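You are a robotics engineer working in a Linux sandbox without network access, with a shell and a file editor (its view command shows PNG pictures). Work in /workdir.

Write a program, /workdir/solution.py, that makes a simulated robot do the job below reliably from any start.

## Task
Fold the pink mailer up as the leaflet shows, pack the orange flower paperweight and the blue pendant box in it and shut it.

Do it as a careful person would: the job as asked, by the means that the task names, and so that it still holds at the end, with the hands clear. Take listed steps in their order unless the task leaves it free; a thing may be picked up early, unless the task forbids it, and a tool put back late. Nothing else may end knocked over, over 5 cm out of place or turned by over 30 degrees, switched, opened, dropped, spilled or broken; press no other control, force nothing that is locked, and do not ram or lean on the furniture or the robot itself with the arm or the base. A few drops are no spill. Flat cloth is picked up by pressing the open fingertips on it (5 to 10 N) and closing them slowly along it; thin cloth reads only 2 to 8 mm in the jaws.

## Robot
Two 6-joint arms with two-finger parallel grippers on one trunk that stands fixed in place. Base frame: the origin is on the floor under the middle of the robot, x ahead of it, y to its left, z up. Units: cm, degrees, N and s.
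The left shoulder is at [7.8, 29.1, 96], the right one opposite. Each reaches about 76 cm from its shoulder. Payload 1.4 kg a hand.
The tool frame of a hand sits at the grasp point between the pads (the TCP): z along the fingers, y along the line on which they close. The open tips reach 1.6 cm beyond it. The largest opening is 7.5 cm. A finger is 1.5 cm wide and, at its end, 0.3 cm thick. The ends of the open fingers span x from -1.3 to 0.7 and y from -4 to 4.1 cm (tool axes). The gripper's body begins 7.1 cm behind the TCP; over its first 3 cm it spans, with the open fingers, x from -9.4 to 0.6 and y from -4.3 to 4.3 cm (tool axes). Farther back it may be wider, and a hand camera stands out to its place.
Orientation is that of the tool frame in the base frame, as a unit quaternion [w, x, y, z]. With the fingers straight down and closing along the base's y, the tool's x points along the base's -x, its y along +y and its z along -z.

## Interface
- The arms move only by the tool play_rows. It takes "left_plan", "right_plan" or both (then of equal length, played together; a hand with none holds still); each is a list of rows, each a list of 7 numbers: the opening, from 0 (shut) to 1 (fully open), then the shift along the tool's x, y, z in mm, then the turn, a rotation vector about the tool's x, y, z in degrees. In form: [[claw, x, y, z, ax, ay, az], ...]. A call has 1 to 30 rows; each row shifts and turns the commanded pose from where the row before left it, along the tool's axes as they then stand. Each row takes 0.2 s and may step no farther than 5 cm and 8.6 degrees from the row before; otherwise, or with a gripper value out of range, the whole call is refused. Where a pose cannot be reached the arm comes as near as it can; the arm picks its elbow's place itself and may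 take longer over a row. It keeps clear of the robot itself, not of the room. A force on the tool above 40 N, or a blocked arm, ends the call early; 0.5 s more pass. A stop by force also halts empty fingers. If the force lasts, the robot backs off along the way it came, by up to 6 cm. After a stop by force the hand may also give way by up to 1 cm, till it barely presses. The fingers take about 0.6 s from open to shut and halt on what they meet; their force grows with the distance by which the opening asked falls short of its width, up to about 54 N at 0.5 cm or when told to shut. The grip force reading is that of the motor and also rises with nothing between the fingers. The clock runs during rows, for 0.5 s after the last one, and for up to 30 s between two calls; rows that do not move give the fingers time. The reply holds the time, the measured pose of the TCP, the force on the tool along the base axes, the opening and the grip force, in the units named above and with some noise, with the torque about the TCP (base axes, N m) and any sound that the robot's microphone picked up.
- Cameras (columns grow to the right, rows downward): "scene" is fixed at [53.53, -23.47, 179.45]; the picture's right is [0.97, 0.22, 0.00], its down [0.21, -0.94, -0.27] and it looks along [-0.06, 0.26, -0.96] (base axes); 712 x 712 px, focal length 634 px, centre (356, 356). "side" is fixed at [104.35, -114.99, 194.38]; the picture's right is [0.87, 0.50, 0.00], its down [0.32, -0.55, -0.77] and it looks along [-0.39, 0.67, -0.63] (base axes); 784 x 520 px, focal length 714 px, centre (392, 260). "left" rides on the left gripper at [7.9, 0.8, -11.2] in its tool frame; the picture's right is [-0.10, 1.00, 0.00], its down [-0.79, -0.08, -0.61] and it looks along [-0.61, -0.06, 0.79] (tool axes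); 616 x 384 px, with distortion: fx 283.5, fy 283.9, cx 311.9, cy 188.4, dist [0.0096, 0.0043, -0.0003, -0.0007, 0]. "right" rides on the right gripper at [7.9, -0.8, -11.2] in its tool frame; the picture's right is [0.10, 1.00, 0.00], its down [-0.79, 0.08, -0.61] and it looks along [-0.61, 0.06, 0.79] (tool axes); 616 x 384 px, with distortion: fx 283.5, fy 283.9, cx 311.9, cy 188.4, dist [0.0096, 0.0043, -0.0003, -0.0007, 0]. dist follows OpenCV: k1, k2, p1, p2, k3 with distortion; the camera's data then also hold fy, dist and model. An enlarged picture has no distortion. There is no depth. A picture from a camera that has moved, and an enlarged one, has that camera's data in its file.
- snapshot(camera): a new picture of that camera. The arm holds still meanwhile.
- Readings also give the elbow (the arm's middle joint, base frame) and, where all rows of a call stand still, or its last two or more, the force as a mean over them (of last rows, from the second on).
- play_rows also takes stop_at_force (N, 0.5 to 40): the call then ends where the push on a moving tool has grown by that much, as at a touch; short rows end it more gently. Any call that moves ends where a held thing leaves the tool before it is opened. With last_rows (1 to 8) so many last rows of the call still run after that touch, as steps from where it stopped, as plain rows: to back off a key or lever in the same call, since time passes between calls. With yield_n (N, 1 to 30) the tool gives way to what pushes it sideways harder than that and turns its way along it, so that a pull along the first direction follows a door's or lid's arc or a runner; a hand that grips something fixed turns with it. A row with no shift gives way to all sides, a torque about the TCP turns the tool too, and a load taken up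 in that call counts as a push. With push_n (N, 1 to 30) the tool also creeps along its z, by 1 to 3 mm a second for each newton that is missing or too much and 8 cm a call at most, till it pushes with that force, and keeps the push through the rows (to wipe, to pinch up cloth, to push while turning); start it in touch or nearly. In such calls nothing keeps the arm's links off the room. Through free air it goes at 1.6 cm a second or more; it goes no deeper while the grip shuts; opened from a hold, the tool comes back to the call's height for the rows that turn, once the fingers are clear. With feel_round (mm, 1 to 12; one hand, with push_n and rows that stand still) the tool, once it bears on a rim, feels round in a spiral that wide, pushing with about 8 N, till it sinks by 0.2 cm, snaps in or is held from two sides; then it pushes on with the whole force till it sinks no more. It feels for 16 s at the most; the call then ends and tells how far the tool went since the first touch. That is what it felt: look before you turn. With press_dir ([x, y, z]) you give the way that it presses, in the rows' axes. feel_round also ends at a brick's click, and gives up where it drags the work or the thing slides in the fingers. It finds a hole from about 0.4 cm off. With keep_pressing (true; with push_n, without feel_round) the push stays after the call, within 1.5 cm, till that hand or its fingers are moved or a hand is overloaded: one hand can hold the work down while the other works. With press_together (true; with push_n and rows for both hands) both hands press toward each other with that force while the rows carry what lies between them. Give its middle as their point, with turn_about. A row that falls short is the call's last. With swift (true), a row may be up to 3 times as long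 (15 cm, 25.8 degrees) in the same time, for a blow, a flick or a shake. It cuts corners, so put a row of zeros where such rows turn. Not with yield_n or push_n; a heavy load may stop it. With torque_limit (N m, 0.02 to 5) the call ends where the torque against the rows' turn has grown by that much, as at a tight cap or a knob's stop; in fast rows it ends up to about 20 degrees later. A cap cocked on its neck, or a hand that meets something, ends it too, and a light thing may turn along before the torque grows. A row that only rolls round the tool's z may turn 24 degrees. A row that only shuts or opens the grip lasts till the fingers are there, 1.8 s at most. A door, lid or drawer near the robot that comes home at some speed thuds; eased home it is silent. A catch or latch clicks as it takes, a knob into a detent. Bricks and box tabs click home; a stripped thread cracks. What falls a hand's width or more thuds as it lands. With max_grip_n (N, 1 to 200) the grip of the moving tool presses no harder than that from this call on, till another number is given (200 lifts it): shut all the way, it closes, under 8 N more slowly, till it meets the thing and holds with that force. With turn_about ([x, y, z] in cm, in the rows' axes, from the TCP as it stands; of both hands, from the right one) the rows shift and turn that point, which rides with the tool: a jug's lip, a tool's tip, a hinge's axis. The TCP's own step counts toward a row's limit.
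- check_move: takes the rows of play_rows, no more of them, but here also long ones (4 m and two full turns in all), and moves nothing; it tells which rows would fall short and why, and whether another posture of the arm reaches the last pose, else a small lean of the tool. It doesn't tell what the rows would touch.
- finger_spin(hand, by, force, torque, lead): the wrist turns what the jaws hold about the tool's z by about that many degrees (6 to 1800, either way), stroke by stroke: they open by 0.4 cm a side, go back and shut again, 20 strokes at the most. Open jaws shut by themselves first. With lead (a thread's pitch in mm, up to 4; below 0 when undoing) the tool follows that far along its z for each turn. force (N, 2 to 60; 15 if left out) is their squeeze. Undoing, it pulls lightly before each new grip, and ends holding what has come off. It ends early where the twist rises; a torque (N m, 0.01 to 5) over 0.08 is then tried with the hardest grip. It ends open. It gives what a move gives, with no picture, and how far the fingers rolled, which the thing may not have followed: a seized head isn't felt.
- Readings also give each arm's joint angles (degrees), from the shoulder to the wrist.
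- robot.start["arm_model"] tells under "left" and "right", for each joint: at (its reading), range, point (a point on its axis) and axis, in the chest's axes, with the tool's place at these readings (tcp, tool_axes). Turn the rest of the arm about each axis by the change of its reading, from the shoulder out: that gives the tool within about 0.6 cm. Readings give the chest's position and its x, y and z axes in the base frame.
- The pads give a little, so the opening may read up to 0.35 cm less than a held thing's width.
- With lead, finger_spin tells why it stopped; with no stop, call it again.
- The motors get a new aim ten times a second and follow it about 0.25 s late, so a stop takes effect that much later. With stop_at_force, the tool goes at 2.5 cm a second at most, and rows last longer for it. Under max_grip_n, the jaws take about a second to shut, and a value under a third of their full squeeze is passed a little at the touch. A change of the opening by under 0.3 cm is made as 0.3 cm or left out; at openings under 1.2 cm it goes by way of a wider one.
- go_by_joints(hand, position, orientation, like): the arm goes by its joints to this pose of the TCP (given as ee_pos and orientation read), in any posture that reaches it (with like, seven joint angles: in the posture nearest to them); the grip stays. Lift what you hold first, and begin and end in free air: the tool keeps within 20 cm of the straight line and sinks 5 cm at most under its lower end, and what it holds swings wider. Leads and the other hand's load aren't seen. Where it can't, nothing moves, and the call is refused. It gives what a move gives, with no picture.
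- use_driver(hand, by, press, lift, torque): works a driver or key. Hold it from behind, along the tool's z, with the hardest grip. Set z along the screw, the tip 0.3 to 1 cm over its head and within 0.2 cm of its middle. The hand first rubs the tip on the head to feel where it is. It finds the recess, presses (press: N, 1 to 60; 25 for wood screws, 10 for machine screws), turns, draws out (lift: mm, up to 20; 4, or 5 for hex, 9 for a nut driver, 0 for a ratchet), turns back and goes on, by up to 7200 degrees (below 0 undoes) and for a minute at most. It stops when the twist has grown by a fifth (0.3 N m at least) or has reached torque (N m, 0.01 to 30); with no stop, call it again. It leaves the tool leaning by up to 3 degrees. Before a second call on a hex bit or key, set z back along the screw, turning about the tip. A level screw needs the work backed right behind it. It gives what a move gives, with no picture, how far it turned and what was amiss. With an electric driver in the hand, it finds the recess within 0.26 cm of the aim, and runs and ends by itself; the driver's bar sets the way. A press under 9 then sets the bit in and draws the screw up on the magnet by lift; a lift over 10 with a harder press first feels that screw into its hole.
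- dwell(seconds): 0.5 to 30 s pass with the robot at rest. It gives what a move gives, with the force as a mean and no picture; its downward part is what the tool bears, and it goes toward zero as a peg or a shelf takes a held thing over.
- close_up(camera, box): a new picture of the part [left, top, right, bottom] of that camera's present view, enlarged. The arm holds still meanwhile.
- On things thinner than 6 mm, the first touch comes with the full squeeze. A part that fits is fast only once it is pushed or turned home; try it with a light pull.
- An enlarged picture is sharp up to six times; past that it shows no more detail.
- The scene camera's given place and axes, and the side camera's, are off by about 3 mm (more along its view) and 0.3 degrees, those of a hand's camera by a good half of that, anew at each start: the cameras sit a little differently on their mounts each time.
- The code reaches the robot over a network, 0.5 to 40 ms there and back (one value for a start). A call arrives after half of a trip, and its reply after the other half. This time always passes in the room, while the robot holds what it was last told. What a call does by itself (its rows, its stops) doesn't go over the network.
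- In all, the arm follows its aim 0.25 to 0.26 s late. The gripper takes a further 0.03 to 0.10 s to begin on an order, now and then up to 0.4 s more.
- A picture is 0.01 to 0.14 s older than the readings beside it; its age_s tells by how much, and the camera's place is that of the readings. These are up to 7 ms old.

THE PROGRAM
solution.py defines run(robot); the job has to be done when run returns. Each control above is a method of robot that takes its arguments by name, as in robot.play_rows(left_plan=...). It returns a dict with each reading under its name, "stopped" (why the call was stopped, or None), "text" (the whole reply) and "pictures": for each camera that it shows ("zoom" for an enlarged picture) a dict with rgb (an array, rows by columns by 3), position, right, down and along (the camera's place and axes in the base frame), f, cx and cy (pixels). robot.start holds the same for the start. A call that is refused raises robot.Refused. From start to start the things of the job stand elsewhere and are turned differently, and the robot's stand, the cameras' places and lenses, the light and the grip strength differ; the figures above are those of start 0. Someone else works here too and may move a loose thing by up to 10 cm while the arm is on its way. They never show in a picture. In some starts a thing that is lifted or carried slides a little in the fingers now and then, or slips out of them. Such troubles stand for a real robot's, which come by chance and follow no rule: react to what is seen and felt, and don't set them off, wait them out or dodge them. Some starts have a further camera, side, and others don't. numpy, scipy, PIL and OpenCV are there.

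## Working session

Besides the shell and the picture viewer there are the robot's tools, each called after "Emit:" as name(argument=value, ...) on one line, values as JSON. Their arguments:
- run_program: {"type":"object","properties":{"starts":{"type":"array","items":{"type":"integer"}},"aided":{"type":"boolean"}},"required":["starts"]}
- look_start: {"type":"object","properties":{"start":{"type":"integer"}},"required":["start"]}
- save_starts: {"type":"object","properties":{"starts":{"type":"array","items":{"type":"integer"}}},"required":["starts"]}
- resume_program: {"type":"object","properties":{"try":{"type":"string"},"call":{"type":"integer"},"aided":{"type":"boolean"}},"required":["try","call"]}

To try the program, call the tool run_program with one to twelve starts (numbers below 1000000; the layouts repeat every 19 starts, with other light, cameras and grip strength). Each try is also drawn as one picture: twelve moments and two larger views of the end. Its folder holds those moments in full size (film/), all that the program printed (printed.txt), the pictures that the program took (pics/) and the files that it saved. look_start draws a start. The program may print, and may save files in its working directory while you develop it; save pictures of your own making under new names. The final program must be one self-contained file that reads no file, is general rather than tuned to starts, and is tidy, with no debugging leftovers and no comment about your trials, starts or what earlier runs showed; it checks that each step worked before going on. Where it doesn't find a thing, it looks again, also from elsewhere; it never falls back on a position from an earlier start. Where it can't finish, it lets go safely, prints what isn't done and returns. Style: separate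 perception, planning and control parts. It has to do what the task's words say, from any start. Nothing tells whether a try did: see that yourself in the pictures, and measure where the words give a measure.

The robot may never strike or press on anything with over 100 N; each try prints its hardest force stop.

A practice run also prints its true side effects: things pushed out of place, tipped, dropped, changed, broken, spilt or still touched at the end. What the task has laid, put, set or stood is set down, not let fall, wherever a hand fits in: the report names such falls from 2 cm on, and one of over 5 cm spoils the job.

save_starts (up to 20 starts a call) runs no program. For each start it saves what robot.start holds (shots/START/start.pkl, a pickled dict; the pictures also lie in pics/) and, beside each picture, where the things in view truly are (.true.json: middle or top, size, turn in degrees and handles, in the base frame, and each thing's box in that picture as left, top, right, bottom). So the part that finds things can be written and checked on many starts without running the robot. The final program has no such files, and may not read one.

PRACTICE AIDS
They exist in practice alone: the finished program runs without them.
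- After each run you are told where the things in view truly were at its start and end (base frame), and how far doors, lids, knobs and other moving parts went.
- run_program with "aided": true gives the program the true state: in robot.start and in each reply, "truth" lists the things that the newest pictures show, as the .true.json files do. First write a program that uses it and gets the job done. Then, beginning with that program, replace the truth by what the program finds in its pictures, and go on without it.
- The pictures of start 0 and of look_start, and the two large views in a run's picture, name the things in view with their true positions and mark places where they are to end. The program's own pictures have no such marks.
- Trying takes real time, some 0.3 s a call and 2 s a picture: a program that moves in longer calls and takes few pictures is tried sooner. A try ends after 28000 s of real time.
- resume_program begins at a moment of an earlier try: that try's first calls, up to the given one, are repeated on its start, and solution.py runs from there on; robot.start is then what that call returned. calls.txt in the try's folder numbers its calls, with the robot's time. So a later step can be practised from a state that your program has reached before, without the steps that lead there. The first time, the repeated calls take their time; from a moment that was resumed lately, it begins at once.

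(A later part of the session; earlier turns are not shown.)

```bash
cd /workdir && wc -l src/*.py && cat /tmp/regress2.txt | tail -20
```

```text
   198 src/a_geom.py
   113 src/b_eyes.py
    96 src/b_model.py
   276 src/b_sight.py
   108 src/b_things.py
   246 src/c_plan.py
   211 src/d_ctrl.py
    15 src/dev1.py
    44 src/dev2.py
    55 src/dev3.py
    95 src/dev4.py
    30 src/e1.py
    23 src/e10.py
     9 src/e11.py
    20 src/e12.py
     9 src/e13.py
    27 src/e14.py
    20 src/e15.py
    10 src/e16.py
    14 src/e17.py
    10 src/e18.py
     8 src/e19.py
    25 src/e2.py
    11 src/e20.py
    11 src/e21.py
     7 src/e22.py
     9 src/e23.py
     7 src/e24.py
     5 src/e25.py
     6 src/e26.py
     4 src/e27.py
     9 src/e28.py
     4 src/e29.py
    18 src/e3.py
    22 src/e30.py
    10 src/e31.py
    28 src/e32.py
    32 src/e33.py
    39 src/e34.py
    46 src/e35.py
    44 src/e36.py
    25 src/e4.py
     7 src/e40.py
     6 src/e41.py
    10 src/e42.py
     4 src/e43.py
     4 src/e44.py
    24 src/e5.py
    16 src/e6.py
     8 src/e7.py
    26 src/e8.py
     6 src/e9.py
   192 src/e_move.py
   122 src/e_order.py
   459 src/e_steps.py
   108 src/extra1.py
   338 src/f_skills.py
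   269 src/g_job.py
    26 src/kin0.py
    46 src/lib0.py
   117 src/lib1.py
   505 src/x_lab.py
  4292 total
089_start38 896 53s [0.  0.5 0.4] RFE=10 [RFE=90]
089_start38 916 61s [ 0.1  0.5 -0.1] TF=24 RFE=6 RLW=-18 LFE=31 LLW=-26 [TF=88 RFE=90 RLW=92 LFE=89 LLW=90]
089_start41 110 11s [-0.  -0.3  0.4] LOW=10 []
089_start41 124 11s [-0.1 -0.2 -0.5] LOW=10 []
089_start41 155 12s [-0.  -0.3 -0.5] LOW=10 []
089_start41 171 4s [-0.  -0.2  0.2] LOW=9 LIW=-5 [LIW=21]
089_start41 187 16s [-0.  -0.2  0.1] LOW=8 LIW=26 [LIW=21]
089_start41 221 17s [-0.1 -0.3 -0.3] LOW=8 LIW=26 [LIW=21]
089_start41 256 19s [-0.1 -0.2 -0.4] LOW=8 LIW=26 [LIW=21]
089_start41 301 4s [-0.  -0.3 -0.6] LIW=24 [LIW=21]
089_start41 331 7s [ 0.  -0.2 -0.2] LIW=23 [LIW=21]
089_start41 394 62s [-0.  -0.2 -0.1] LIW=21 [LIW=21]
089_start41 457 66s [ 0.  -0.2 -0.1] RFE=-9 [RFE=90]
089_start41 526 23s [-0.  -0.3  0.4] RFE=-5 [RFE=89]
089_start41 571 26s [-0.  -0.2  0.3] RFE=19 [RFE=90]
089_start41 613 7s [-0.  -0.2  0.3] RFE=18 [RFE=90]
089_start41 638 3s [ 0.  -0.2 -0.6] RFE=11 [RFE=90]
089_start41 652 8s [ 0.  -0.2 -0.3] RFE=11 [RFE=90]
089_start41 672 14s [-0.  -0.2 -0.4] RFE=11 RLW=-13 LLW=-14 [RFE=90 RLW=89 LLW=88]
157 looks
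```

```bash
cd /workdir && cat src/g_job.py
```

```text
# ============================================================================ the job

SWINGS = (-25, 30)  # outward and inward


class Job:
    """Looks, chooses the next step, has it done, and looks again."""

    def __init__(self, robot):
        self.hands = Hands(robot)
        self.eyes, self.scene = self.hands.eyes, None
        self.board, self.items, self.packed = None, {}, False

    @property
    def mailer(self):
        return self.scene.mailer

    def stages(self):
        return [
            ("find the things", self.get_ready),
            ("free the blank", self.free_blank),
            ("fold up the front wall", lambda: self.work_through(front_wall_step)),
            ("fold up the back wall", lambda: self.work_through(back_wall_step)),
            ("fold in the ears", lambda: self.work_through(ear_step)),
            ("roll in the sides", lambda: self.work_through(lambda folds, tries: side_step(folds, tries, self.hands.locked))),
            ("pack the paperweight and the pendant box", self.pack),
            ("fold in the lid's wings", lambda: self.work_through(wing_step)),
            ("tuck the lid in", lambda: self.work_through(lid_step)),
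        ]

    # ---------------------------------------------------------------- looking

    def level(self, point):
        """The height of what would carry an item at a place."""
        on_board = self.board and self.board.block().distance(np.r_[point[:2], TABLE]) < 0.3
        return TABLE + (BOARD_HEIGHT if on_board else CARD if self.in_tray(point) else 0)

    def in_tray(self, point):
        return (np.abs((point - self.mailer.origin) @ self.mailer.axes)[:2] < [WALL_U, HALF_DEPTH]).all()

    def spot(self, view, name):
        rim = np.array([self.mailer.at(u, v, 5.3) for u, v in product((-7.7, 7.7), (-4.9, 4.9))])
        return find_item(view, name, self.level, rim)

    def note_item(self, item):
        if item and (not self.scene.table or self.scene.table.distance(item.foot) < 0):
            self.items[item.name] = item
            self.scene.things[item.name] = item.block()
            return item
        return None

    def note_loose_things(self, view):
        """Takes in whatever a view from above shows of the leaflet, the board and the items."""
        if leaflet := find_leaflet(view, self.mailer):
            self.scene.things["leaflet"] = leaflet
        self.board = find_board(view, self.board)
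        if self.board:
            self.scene.things["board"] = self.board.block()
        for name in SEATS:
            self.note_item(self.spot(view, name))

    def note_furniture(self, view):
        leaflet = find_leaflet(view, self.mailer)
        if leaflet:
            corner, axes = find_table(view, leaflet, self.mailer.origin)
            self.scene.things.update(leaflet=leaflet, wall=Block((-TABLE_WIDTH - 30, -10, 0), (-TABLE_WIDTH, 80, 120), corner, axes))
            self.scene.table = Block((-TABLE_WIDTH, 0, -99), (0, 60, 99), corner, axes)

    def swing_arms(self, angle):
        """Swings the resting arms about their shoulders, those that have room for it."""
        posture = REST + [angle, 0, 0, 0, 0, 0]
        for hand in SIDE:
            room = self.scene.clearance(arm_balls(hand, posture, FULL_GAP), other=self.hands.arms[OTHER[hand]].balls())
            if angle == 0 or room > 2 and (self.scene.table or angle > 0):
                with suppress(Stuck):
                    self.hands.travel(self.scene, hand, Pose(*forward(hand, posture), FULL_GAP))

    def views_from_above(self):
        """Views of the whole table, with the arms at rest and then swung either way."""
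        for angle in (0, *SWINGS):
            self.swing_arms(angle)
            yield self.eyes.view("scene")

    def views_of(self, point):
        """Ever more views of a place, and then of the whole table."""
        yield self.eyes.view("scene", point, 16)
        for hand in SIDE:
            plan = plan_viewpoint(self.scene, hand, point, 30)
            if plan.cost < FAIR:
                with suppress(Stuck):
                    self.hands.travel(self.scene, hand, plan.poses[0])
                view = self.eyes.view(hand)
                self.hands.rest(self.scene)
                yield view
        yield from self.views_from_above()

    def locate(self, name, near):
        """Looks for an item till it is seen."""
        for view in self.views_of(near):
            if self.note_item(self.spot(view, name)):
                self.hands.rest(self.scene)
                return self.items[name]
        raise Stuck(f"the {name} isn't to be seen")

    def survey(self):
        """Finds everything from above."""
        for view in self.views_from_above():
            self.scene.mailer = fit_place(view, search_mailer(view, self.mailer, range(-180, 180, 4)))
            self.note_furniture(view)
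            self.note_loose_things(view)
            if self.scene.table and self.board and len(self.items) == len(SEATS) and agreement(view, self.mailer, 0.5)[0] > 0.4:
                return
        if not self.scene.table:
            raise Stuck("the table and the leaflet aren't to be seen")

    def calibrate(self):
        """Looks at the flat blank with each hand's camera in several postures, and learns where the hands truly are."""
        for _ in range(3):
            self.hands.rest(self.scene)
            self.scene.mailer = self.find_mailer(self.eyes.view_of(self.mailer))[0]
            shots = [("scene", self.eyes.as_given("scene", self.mailer.at(0, 6), 27))]
            for hand in SIDE:
                for pose in plan_tour(self.scene, hand):
                    with suppress(Stuck):
                        self.hands.travel(self.scene, hand, pose)
                        self.hands.wait(0.5)
                        shots.append((hand, self.eyes.as_given(hand)))
                self.hands.rest(self.scene)
            if self.eyes.in_place(self.mailer) and np.median(self.eyes.calibrate(self.mailer, shots)) > 0.6:
                self.scene.misreadings = {hand: arm.misreading for hand, arm in self.hands.arms.items()}
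                return
        raise Stuck("the hands' cameras don't agree on where the mailer lies")

    def get_ready(self):
        self.scene = Scene(Mailer((40, 0), -90), {})
        self.survey()
        self.calibrate()
        self.look()

    def find_mailer(self, view):
        """The mailer's place as a view from above shows it, and that view; a new one if it has been moved out of it."""
        mailer = fit_place(view, self.mailer)
        if agreement(view, mailer)[0] > 0.6:
            return mailer, view
        whole = self.eyes.view("scene")
        found = fit_place(whole, search_mailer(whole, self.mailer, range(-100, 101, 4)))
        again = self.eyes.view_of(found)
        return max((mailer, view), (fit_place(again, found), again), key=lambda pair: agreement(pair[1], pair[0])[0])

    def look(self, doubtful=()):
        """Takes the arms out of the way and sees how the mailer lies and is folded, and where the items are."""
        self.hands.rest(self.scene)
        mailer, above = self.find_mailer(self.eyes.view_of(self.mailer))
        others = [self.eyes.view_of(mailer, hand) for hand in SIDE]
        for angle in SWINGS:
            if any(all(is_covered(view, mailer, panel) for view in (above, *others[2:])) for panel in doubtful):
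                self.swing_arms(angle)
                others.append(self.eyes.view_of(mailer))
        self.hands.rest(self.scene)
        self.scene.mailer = fit_mailer(above, others, mailer, doubtful)
        if not self.packed:
            self.note_loose_things(self.eyes.view("scene"))

    # ---------------------------------------------------------------- folding

    def free_blank(self):
        """Slides the blank from under the leaflet's stand, if that rests on it."""
        for _ in range(4):
            if self.scene.things["leaflet"].distance(rim_points(self.mailer, slice(None))[0] + 0.5 * Z).min() > 0.3:
                return
            self.attempt(Step("pull the blank from under the leaflet", plan_pull_out, "pull_out", {}, None))

    def move_mailer(self, goal):
        """Takes the mailer toward a place, leg by leg, as long as that gets it nearer."""
        setbacks = 0
        while (left := stride(self.mailer.place, goal)) > 2 and setbacks < 3:
            plan = plan_move(self.scene, goal)
            if plan.cost > RISKY:
                return
            (self.hands.drag if plan.hold_poses else self.hands.shift)(self.scene, plan)
            self.scene.mailer = self.mailer.put(plan.end)
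            self.look()
            setbacks += stride(self.mailer.place, goal) > left - 1

    def make_room(self, planner, favourite, elsewhere=False):
        """A plan for a step, for which the mailer is first moved if it has to be, or if the step keeps failing where it is."""
        plan = planner(self.scene)
        for again in (False, True):
            if favourite is not None and (plan.cost > (FAIR if again else EASY) or elsewhere and not again):
                self.move_mailer(find_place(self.scene, planner, favourite, elsewhere and not again))
                plan = planner(self.scene)
        if plan.cost > RISKY:
            raise Stuck("the arms can't get at it")
        return plan

    def attempt(self, step, elsewhere=False):
        try:
            plan = self.make_room(step.planner, step.place, elsewhere)
            getattr(self.hands, step.skill)(self.scene, plan)
            self.scene.mailer = self.mailer.folded(step.folds)
        except Stuck as trouble:
            print(f"Trying to {step.name}: {trouble}")
            self.hands.release(self.scene)
        self.look(step.folds)

    def work_through(self, next_step):
        """Takes steps, each chosen by the folds as they are seen, till none is left."""
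        tries = Counter()
        while step := next_step(self.mailer.folds, tries):
            if tries[step.name] == 6:
                raise Stuck(f"failed to {step.name}")
            self.hands.failures = tries[step.name]
            self.attempt(step, tries[step.name] in (2, 4))
            tries[step.name] += 1

    # ---------------------------------------------------------------- packing

    def is_packed(self, item):
        return all(self.in_tray(corner) for corner in item.corners())

    def next_carry(self, loose):
        """The plan that brings an item into the tray, or first to a place from which that is easier."""
        def planner(scene):
            plan = cheapest(plan_packing(scene, item) for item in loose)
            return plan if plan.cost < EASY else cheapest([plan, plan_parking(scene, plan.item)])

        return self.make_room(planner, TRAY_PLACE)

    def pack(self):
        """Carries the items into the tray till both are seen lying in it."""
        places = {name: self.items[name].foot if name in self.items else self.mailer.origin for name in SEATS}
        self.hands.failures = 0
        for _ in range(12):
            items = [self.locate(name, place) for name, place in places.items()]
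            places = {item.name: item.foot for item in items}
            loose = [item for item in items if not self.is_packed(item)]
            if not loose:
                self.packed = True
                for name in SEATS:
                    del self.scene.things[name]
                return
            try:
                plan = self.next_carry(loose)
                self.hands.carry(self.scene, plan, self.spot)
                places[plan.item.name] = plan.foot
                del self.scene.things[plan.item.name]
                self.hands.failures = 0
            except Stuck as trouble:
                print(f"Trying to pack: {trouble}")
                self.hands.failures += 1
                self.hands.release(self.scene)
            self.look()
        raise Stuck("failed to pack " + " and ".join(item.name for item in loose))


def run(robot):
    job = Job(robot)
    stages = job.stages()
    for done, (_, stage) in enumerate(stages):
        try:
            stage()
        except Stuck as trouble:
            job.hands.release(job.scene)
            job.hands.rest(job.scene)
            print(f"Stopped: {trouble}. Not done: " + "; ".join(name for name, _ in stages[done:]) + ".")
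            return
    print("The mailer is folded, packed and shut.")
```

```bash
cd /workdir && cat src/f_skills.py
```

```text
# ============================================================================ control: skills

EMPTY = 0.1  # what shut jaws read with nothing between them
BACK_OFF = -4.5 * Z  # in the hand's axes


class Hands(Body):
    """Carries out plans."""

    def __init__(self, robot):
        super().__init__(robot)
        self.eyes = Eyes(robot, self.arms)
        self.helper, self.held, self.pinching, self.way_back = None, None, False, BACK_OFF
        self.failures = 0  # of the step in hand
        self.locked = set()  # the sides whose tabs have clicked home

    def approach(self, scene, hand, pose):
        """Brings a hand near the mailer, and makes sure that this hasn't been moved meanwhile."""
        self.travel(scene, hand, pose)
        if self.failures < 3 and not self.helper and not self.eyes.in_place(scene.mailer):
            raise Moved("the mailer isn't where it was")

    def rest(self, scene):
        """Takes both arms out of the way, the upper one first."""
        for hand in sorted(SIDE, key=lambda hand: -self.arms[hand].tip[2]) * 3:
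            arm = self.arms[hand]
            try:
                if not arm.at_rest:
                    self.travel(scene, hand, Pose(*forward(hand, REST), FULL_GAP))
                if arm.adrift:
                    self.send_afresh(hand)
            except (Stuck, self.robot.Refused):
                with suppress(Stuck):
                    self.move(hand, [arm.aim.but(3 * Z - 3 * arm.aim.R[:, 2], load=NO_LOAD)], step=1.5)

    def release(self, scene):
        """Frees both hands from whatever they hold or press on, the helping one last."""
        for hand in sorted(SIDE, key=lambda hand: hand == self.helper):
            arm = self.arms[hand]
            if scene.distance(arm.tip) < 5:
                with suppress(Stuck):
                    self.let_go(hand, min(max(arm.gap + 1.5, 3), FULL_GAP))
        self.helper = None

    def enter(self, hand, poses, step=1.0):
        """Leads a hand exactly through poses at which it should meet nothing yet."""
        arm = self.arms[hand]
        self.trim(hand, 0.3, 1)
        self.move(hand, [*poses, poses[-1]], step)
        if np.linalg.norm(arm.tip - arm.aim.tip) > 1.8:
            raise Stuck(f"the {hand} hand met something on its way in")
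        self.trim(hand, 0.3, 1)

    def pinch(self, hand, force, thickness=CARD):
        """Shuts the jaws on card, and makes sure that they have it."""
        self.set_jaws(hand, 0, force)
        if not EMPTY < self.arms[hand].gap < thickness + 0.5:
            raise Stuck(f"the {hand} hand missed the card")

    def take_hold(self, scene, plan):
        hand, hold, poses = OTHER[plan.hand], plan.hold, plan.hold_poses
        self.approach(scene, hand, poses[0])
        self.helper, self.way_back = hand, (poses[0].tip - poses[1].tip) @ poses[1].R
        self.enter(hand, poses[1:2], 1.2)
        gap = 0 if hold.pinch else poses[1].gap
        if hold.pinch:
            self.pinch(hand, hold.pinch, hold.thickness)
        turning = [pose.but(gap=0) for pose in poses[2:5] if pose.load.any()]
        self.move(hand, [poses[1].but(gap=gap, load=-hold.press * Z), *turning], step=0.6, swing=3)
        self.held, self.pinching = self.arms[hand].aim, bool(hold.pinch)

    def let_go(self, hand, gap=PINCH_GAP, way=BACK_OFF):
        """Unloads a hand, opens it if it is shut on something, and draws it back."""
        arm = self.arms[hand]
        pose = arm.aim.but(load=NO_LOAD)
        if hand == self.helper:
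            self.helper, way = None, self.way_back
        if arm.gap > EMPTY and pose.gap < arm.gap - 0.1:
            self.move(hand, [pose] + [pose.but(gap=gap)] * 3, max_grip_n=200)
            pose = pose.but(gap=gap)
        self.move(hand, [pose, pose.but(pose.R @ way)], step=1.5)

    def work(self, hand, poses, step=1.0, swing=4.0, share=1.0, **options):
        """Moves the working hand, on past stops for card that leaves the jaws, while a helping hand takes up its sideways push."""
        arm = self.arms[hand]
        for _ in range(4):
            plans = {name: [] for name in (hand, self.helper) if name}
            for pose in poses:
                rows = arm.rows_along([pose], step, swing)
                plans[hand] += rows
                if self.helper:
                    plans[self.helper] += self.rows_to_resist(pose.tip, -share * pose.load[:3] * [1, 1, 0], len(rows))
            if self.play(plans, **options):
                return
            poses = poses[np.argmin([pose.distance(arm.aim.but(gap=arm.gap)) for pose in poses]):]

    def rows_to_resist(self, point, push, count):
        """Rows in which the helping hand builds up a push that acts at a point."""
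        helper, held = self.arms[self.helper], self.held
        twist = np.cross(point - held.tip, push) * self.pinching
        loads = np.linspace(helper.aim.load, np.r_[push[:2], held.load[2], twist], count + 1)[1:]
        return [row for load in loads for row in helper.rows_to(held.but(load=load))]

    def steer(self, hand, poses, most, tolerance=0.3, tries=2, step=1.0):
        """Leads the fingertips through poses, pushing harder, up to a limit, where they lag behind; gives the lag that is left."""
        arm, extra = self.arms[hand], np.zeros(3)
        for pose in poses:
            for _ in range(tries + 2 * (pose is poses[-1])):
                load = pose.load[:3] + extra
                load *= min(1, most / max(np.linalg.norm(load), 1e-6))
                self.work(hand, [pose.but(load=load)], step)
                lag = pose.tip - arm.tip
                extra = load - pose.load[:3] + 0.7 * np.linalg.solve(arm.compliance() + 0.08 * np.eye(3), lag)
                if np.linalg.norm(lag) < tolerance:
                    break
        return np.linalg.norm(lag)

    def push_along(self, hand, poses, ways, force, lead=5):
        """Pushes the fingertips along a path, aiming just ahead of them, and harder where they stall."""
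        arm, path = self.arms[hand], finely([pose.but(load=way) for pose, way in zip(poses, ways)], 0.25)
        tips, last = np.array([pose.tip for pose in path]), len(path) - 1
        at, push, aside, stalls = 0, force, np.zeros(3), 0
        while at < last - 1 and stalls < 6:
            aim = min(at + lead, last)
            way = unit(path[at].load[:3])
            self.work(hand, [path[aim].but(load=push * way + aside)], step=1.3, swing=6)
            now = at + np.linalg.norm(tips[at:aim + 8] - arm.tip, axis=1).argmin()
            off, tangent = tips[now] - arm.tip, unit(tips[min(now + 2, last)] - tips[max(now - 2, 0)])
            aside = 0.7 * aside + 0.5 * np.linalg.solve(arm.compliance() + 0.08 * np.eye(3), off - tangent * (off @ tangent))
            aside /= max(np.linalg.norm(aside) / 2.5, 1)
            push = np.clip(push + 2.2 * (0.8 - min((now - at) / (aim - at), 1.3)), 0, 2 * force + 7)
            stalls = 0 if now > at + 1 else stalls + 1
            at = now
        return at >= last - 3

    def lift_edge(self, scene, plan):
        hand, low = plan.hand, plan.poses[1]
        down = -STRADDLE_PRESS * Z

        def rolled(angle, share=1.0):
            T = turn(plan.along, angle)
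            tip = plan.foot + T @ (low.tip - plan.foot)
            return Pose(tip, T @ low.R, 0, np.r_[down, share * np.cross(plan.foot - tip, down)])

        self.approach(scene, hand, plan.poses[0])
        self.move(hand, [low.but(0.4 * Z), low.but(0.4 * Z)], step=1)
        self.trim(hand)
        self.move(hand, [low.but(load=-4 * Z), low.but(load=down)], step=1)
        self.set_jaws(hand, 0, (16, 19, 14)[self.failures % 3])
        self.move(hand, [rolled(0, share) for share in (0.3, 0.6, 0.8, 1)] + [rolled(angle) for angle in np.arange(2.5, plan.roll + 2.6, 2.5)])
        self.wait(3)
        last, gap = self.arms[hand].aim, min(self.arms[hand].gap + 0.7, FULL_GAP)
        easing = [last.but(gap=gap + share * (FULL_GAP - gap), load=(1 - share) * last.load) for share in (0, 0, 0.15, 0.3, 0.45, 0.6, 0.8, 1)]
        self.move(hand, [*easing, plan.poses[-1].but(gap=FULL_GAP)], step=1.5, max_grip_n=200)

    def sweep(self, scene, plan):
        """Folds a panel well past its place and holds it there, so that it springs back to its place."""
        hand, entry = plan.hand, len(plan.poses) - len(plan.angles)
        self.take_hold(scene, plan)
        self.travel(scene, hand, plan.poses[0])
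        self.trim(hand, 0.3, 1)
        self.move(hand, plan.poses[1:entry], step=0.9)
        self.trim(hand, 0.25, 1)
        if self.steer(hand, plan.poses[entry - 1:entry], 2 * plan.force + 2, tolerance=0.45) > 1:
            raise Stuck(f"the fingertips didn't get behind the {plan.panel}")
        self.push_along(hand, plan.poses[entry - 1:], plan.ways[:1] + plan.ways, plan.force)
        self.wait(10)
        clear = np.abs(plan.angles - (SPRING_BACK * plan.angles[-1] - 22)).argmin()
        back = plan.poses[entry + clear:-1][::-1]
        self.work(hand, [*back, back[-1].but(-0.5 * plan.ways[clear] - 5 * back[-1].R[:, 2])], step=1.5)
        self.let_go(self.helper)

    def turn_pinched(self, hand, poses, grip, swing):
        """Pinches card at the first pose, turns it through the others, holds it there, and lets go of it on the way back."""
        self.pinch(hand, grip)
        turning = [pose.but(gap=0) for pose in poses[1:]]
        self.work(hand, turning, step=0.6, swing=swing)
        self.wait(10)
        self.work(hand, turning[-2:-4:-1], step=0.6, swing=swing)
        self.let_go(hand, poses[0].gap)

    def turn_by_ear(self, scene, plan):
        self.take_hold(scene, plan)
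        for mailer, poses in plan.strokes:
            self.travel(scene.having(mailer), plan.hand, poses[0])
            self.enter(plan.hand, poses[1:3], 0.9)
            self.turn_pinched(plan.hand, poses[2:], 28, 3)
        self.let_go(self.helper)

    def turn_flap(self, scene, plan):
        self.take_hold(scene, plan)
        self.travel(scene, plan.hand, plan.poses[0])
        self.enter(plan.hand, plan.poses[1:2], 1.2)
        self.turn_pinched(plan.hand, plan.poses[1:], 35, 4)
        self.let_go(self.helper)

    def squeeze_flap(self, scene, plan):
        hand, poses = plan.hand, plan.poses
        if plan.hold:
            self.take_hold(scene, plan)
        self.approach(scene, hand, poses[0])
        self.trim(hand)
        self.work(hand, poses[1:plan.shut], step=0.5, max_grip_n=20)
        self.steer(hand, poses[plan.shut - 1:plan.shut], 9, tolerance=0.45)
        self.work(hand, [poses[plan.shut]] * 3 + poses[plan.shut:plan.held + 1], step=0.6, swing=3, max_grip_n=25)
        self.wait(10)
        self.work(hand, [pose for pose in poses[plan.held + 1:] for _ in range(2)], max_grip_n=200)
        if plan.hold:
            self.let_go(self.helper)

    def shut_lid(self, scene, plan):
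        hand, (above, near, *closing, away) = plan.hand, plan.poses
        self.approach(scene, hand, above)
        self.trim(hand)
        self.move(hand, [near], step=0.6, max_grip_n=25)
        self.steer(hand, closing, 9, step=0.4)
        self.work(hand, [closing[-1].but(load=-force * Z) for force in (10, 10, 18, 18)])
        self.wait(10)
        self.work(hand, [closing[-1].but(load=NO_LOAD)] + [away.but(-3.7 * Z)] * 3 + [away], max_grip_n=200)

    def crease_top(self, scene, plan):
        hand, poses = plan.hand, plan.creasing
        inward = -scene.mailer.way(outward(hand), 0)
        self.travel(scene, hand, poses[0])
        self.trim(hand, 0.3, 1)
        self.move(hand, poses[1:3], step=1)
        self.steer(hand, poses[3:-1], 5)
        presses = [poses[-2].but(load=side * inward - down * Z) for down, side in ((6, 3), (12, 6), (18, 9), (24, 10), (28, 8))]
        self.work(hand, [pose for press in presses for pose in (press, press)] + [poses[-1].but(load=3 * inward - 26 * Z)], share=0.7)
        self.wait(10)
        last = poses[-1]
        self.work(hand, [last, last.but(2 * Z), last.but(3 * Z - 4 * last.R[:, 2])])

    def roll_in(self, scene, plan):
        """Rolls a creased side flap in and rocks the jaws on it; tells whether its tab clicked home."""
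        hand, arm = plan.hand, self.arms[plan.hand]
        self.travel(scene, hand, plan.rolling[0])
        self.trim(hand)
        self.steer(hand, plan.rolling[1:], 6, step=0.6)
        self.heard = ""
        level, tilted = plan.rocking
        for grip in (12, 15, 19):
            self.work(hand, [tilted.but(gap=arm.gap + 0.6)] * 2, swing=3, max_grip_n=200)
            self.work(hand, [tilted] * 3, max_grip_n=grip)
            for _ in range(2):  # one stroke lifts the tab over the base, the other sinks it into its slot
                self.work(hand, [level.but((arm.tip - level.tip) * Z + 0.2 * Z, load=level.load + np.r_[3 * Z, 0, 0, 0])] * 2, swing=2)
                self.work(hand, [tilted.but(load=tilted.load - np.r_[1.5 * Z, 0, 0, 0])] * 2, swing=2)
                if "click" in self.heard:
                    break
            if "click" in self.heard:
                break
        self.work(hand, [level.but(load=NO_LOAD)], swing=2)
        self.let_go(hand)
        return "click" in self.heard

    def fold_side(self, scene, plan):
        self.take_hold(scene, plan)
        standing = scene.mailer.folded({BACK: PROPPED + 2})
        if plan.creasing:
            self.crease_top(scene.having(standing), plan)
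            standing = standing.folded(dict(zip(side_flap(plan.hand), CREASED)))
        if self.roll_in(scene.having(standing), plan):
            self.locked.add(plan.hand)
        self.let_go(self.helper)

    def shift(self, scene, plan):
        hand, poses = plan.hand, plan.poses
        self.approach(scene, hand, poses[0])
        self.enter(hand, poses[1:2], 1.5)
        self.pinch(hand, 20)
        self.move(hand, [pose.but(gap=0) for pose in poses[2:]], step=1.5, swing=4)
        self.let_go(hand, way=(poses[0].tip - poses[1].tip) @ poses[1].R)

    def pull_out(self, scene, plan):
        hand, (above, *sliding) = plan.hand, plan.poses
        pull = np.r_[TABLE_FRICTION * 2 * DRAG_PRESS * unit(sliding[-1].tip - sliding[0].tip), 0, 0, 0]
        self.take_hold(scene, plan)
        self.travel(scene, hand, above)
        self.move(hand, [sliding[0].but(load=NO_LOAD), sliding[0]] + [pose.but(load=pose.load + pull) for pose in sliding + sliding[-1:]], step=0.5)
        self.let_go(hand)
        self.let_go(self.helper)

    def drag(self, scene, plan, press=DRAG_PRESS):
        routes = {"left": plan.poses, "right": plan.hold_poses}
        self.travel(scene, "left", routes["left"][0])
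        self.approach(scene, "right", routes["right"][0])

        def pressed(poses):
            sliding = [b.but(load=press * (TABLE_FRICTION * unit(b.tip - a.tip) - Z)) for a, b in zip(poses[1:], poses[2:])]
            return [poses[1], poses[1].but(load=-press * Z), *sliding, sliding[-1], poses[-1], poses[-1].but(3 * Z)]

        self.move_both({hand: pressed(poses) for hand, poses in routes.items()}, step=0.8)

    def take_item(self, scene, plan, spot):
        """Grips an item, after looking on the way down whether it is still in its place; gives the hand's pose."""
        hand, item, arm = plan.hand, plan.item, self.arms[plan.hand]
        above, take = plan.poses[:2]
        self.travel(scene, hand, above)
        for lower in (take.but(2.8 * Z), None):
            seen = spot(self.eyes.view(hand), item.name) or spot(self.eyes.view("scene"), item.name)
            off = np.inf if seen is None else np.linalg.norm(seen.foot - item.foot)
            if self.failures < (5 if seen else 2) and (seen or lower) and (off > 1.5 or item.name == BOX and abs(wrap(seen.yaw - item.yaw, 180)) > 12):
                raise Moved(f"the {item.name} isn't where it was")
            if off < 1.5:
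                take = plan.poses[1].but(take.R[:, 1] * ((seen.foot - item.foot) @ take.R[:, 1]))
            self.move(hand, [take.but(2.8 * Z) if lower else take] * 2, step=1.5 if lower else 0.8)
            self.trim(hand, 0.15 if lower else 0.2, 1 + bool(lower))
        if arm.tip[2] < take.tip[2] + 0.7:
            self.set_jaws(hand, 0, 14)
        if arm.aim.gap or not plan.is_held(arm.gap):
            self.move(hand, [take] * 3 + [above], step=1.5, max_grip_n=200)
            raise Stuck(f"the jaws missed the {item.name}")
        return take

    def carry(self, scene, plan, spot):
        """Takes an item and sets it down: in its new place, or back in the old one if the way there is barred."""
        hand, arm = plan.hand, self.arms[plan.hand]
        above, _, over, put = plan.poses
        take = self.take_item(scene, plan, spot)
        holds = lambda: plan.is_held(arm.gap)
        for high, low in ((over, put), (above, take)):
            with suppress(Stuck):
                self.move(hand, [arm.aim.but(max(above.tip[2] - arm.aim.tip[2], 0) * Z, gap=0)], step=1.5)
                if holds():
                    self.travel(plan.others, hand, high.but(gap=0), plan.cargo)
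                    self.trim(hand, 0.2, 1)
                if holds():
                    return self.set_down(hand, low)
        raise Stuck(f"the {plan.item.name} " + ("can't be set down" if holds() else "slipped out"))

    def set_down(self, hand, pose):
        arm = self.arms[hand]
        self.move(hand, [pose.but(gap=0), pose.but(gap=0, load=-2 * Z)], step=0.8)
        free = pose.but(gap=min(arm.gap + 1.1, FULL_GAP))
        self.move(hand, [free] * 3, max_grip_n=200)
        self.move(hand, [free.but((TABLE + CARRYING + 0.5 - pose.tip[2]) * Z)], step=1.2)
```

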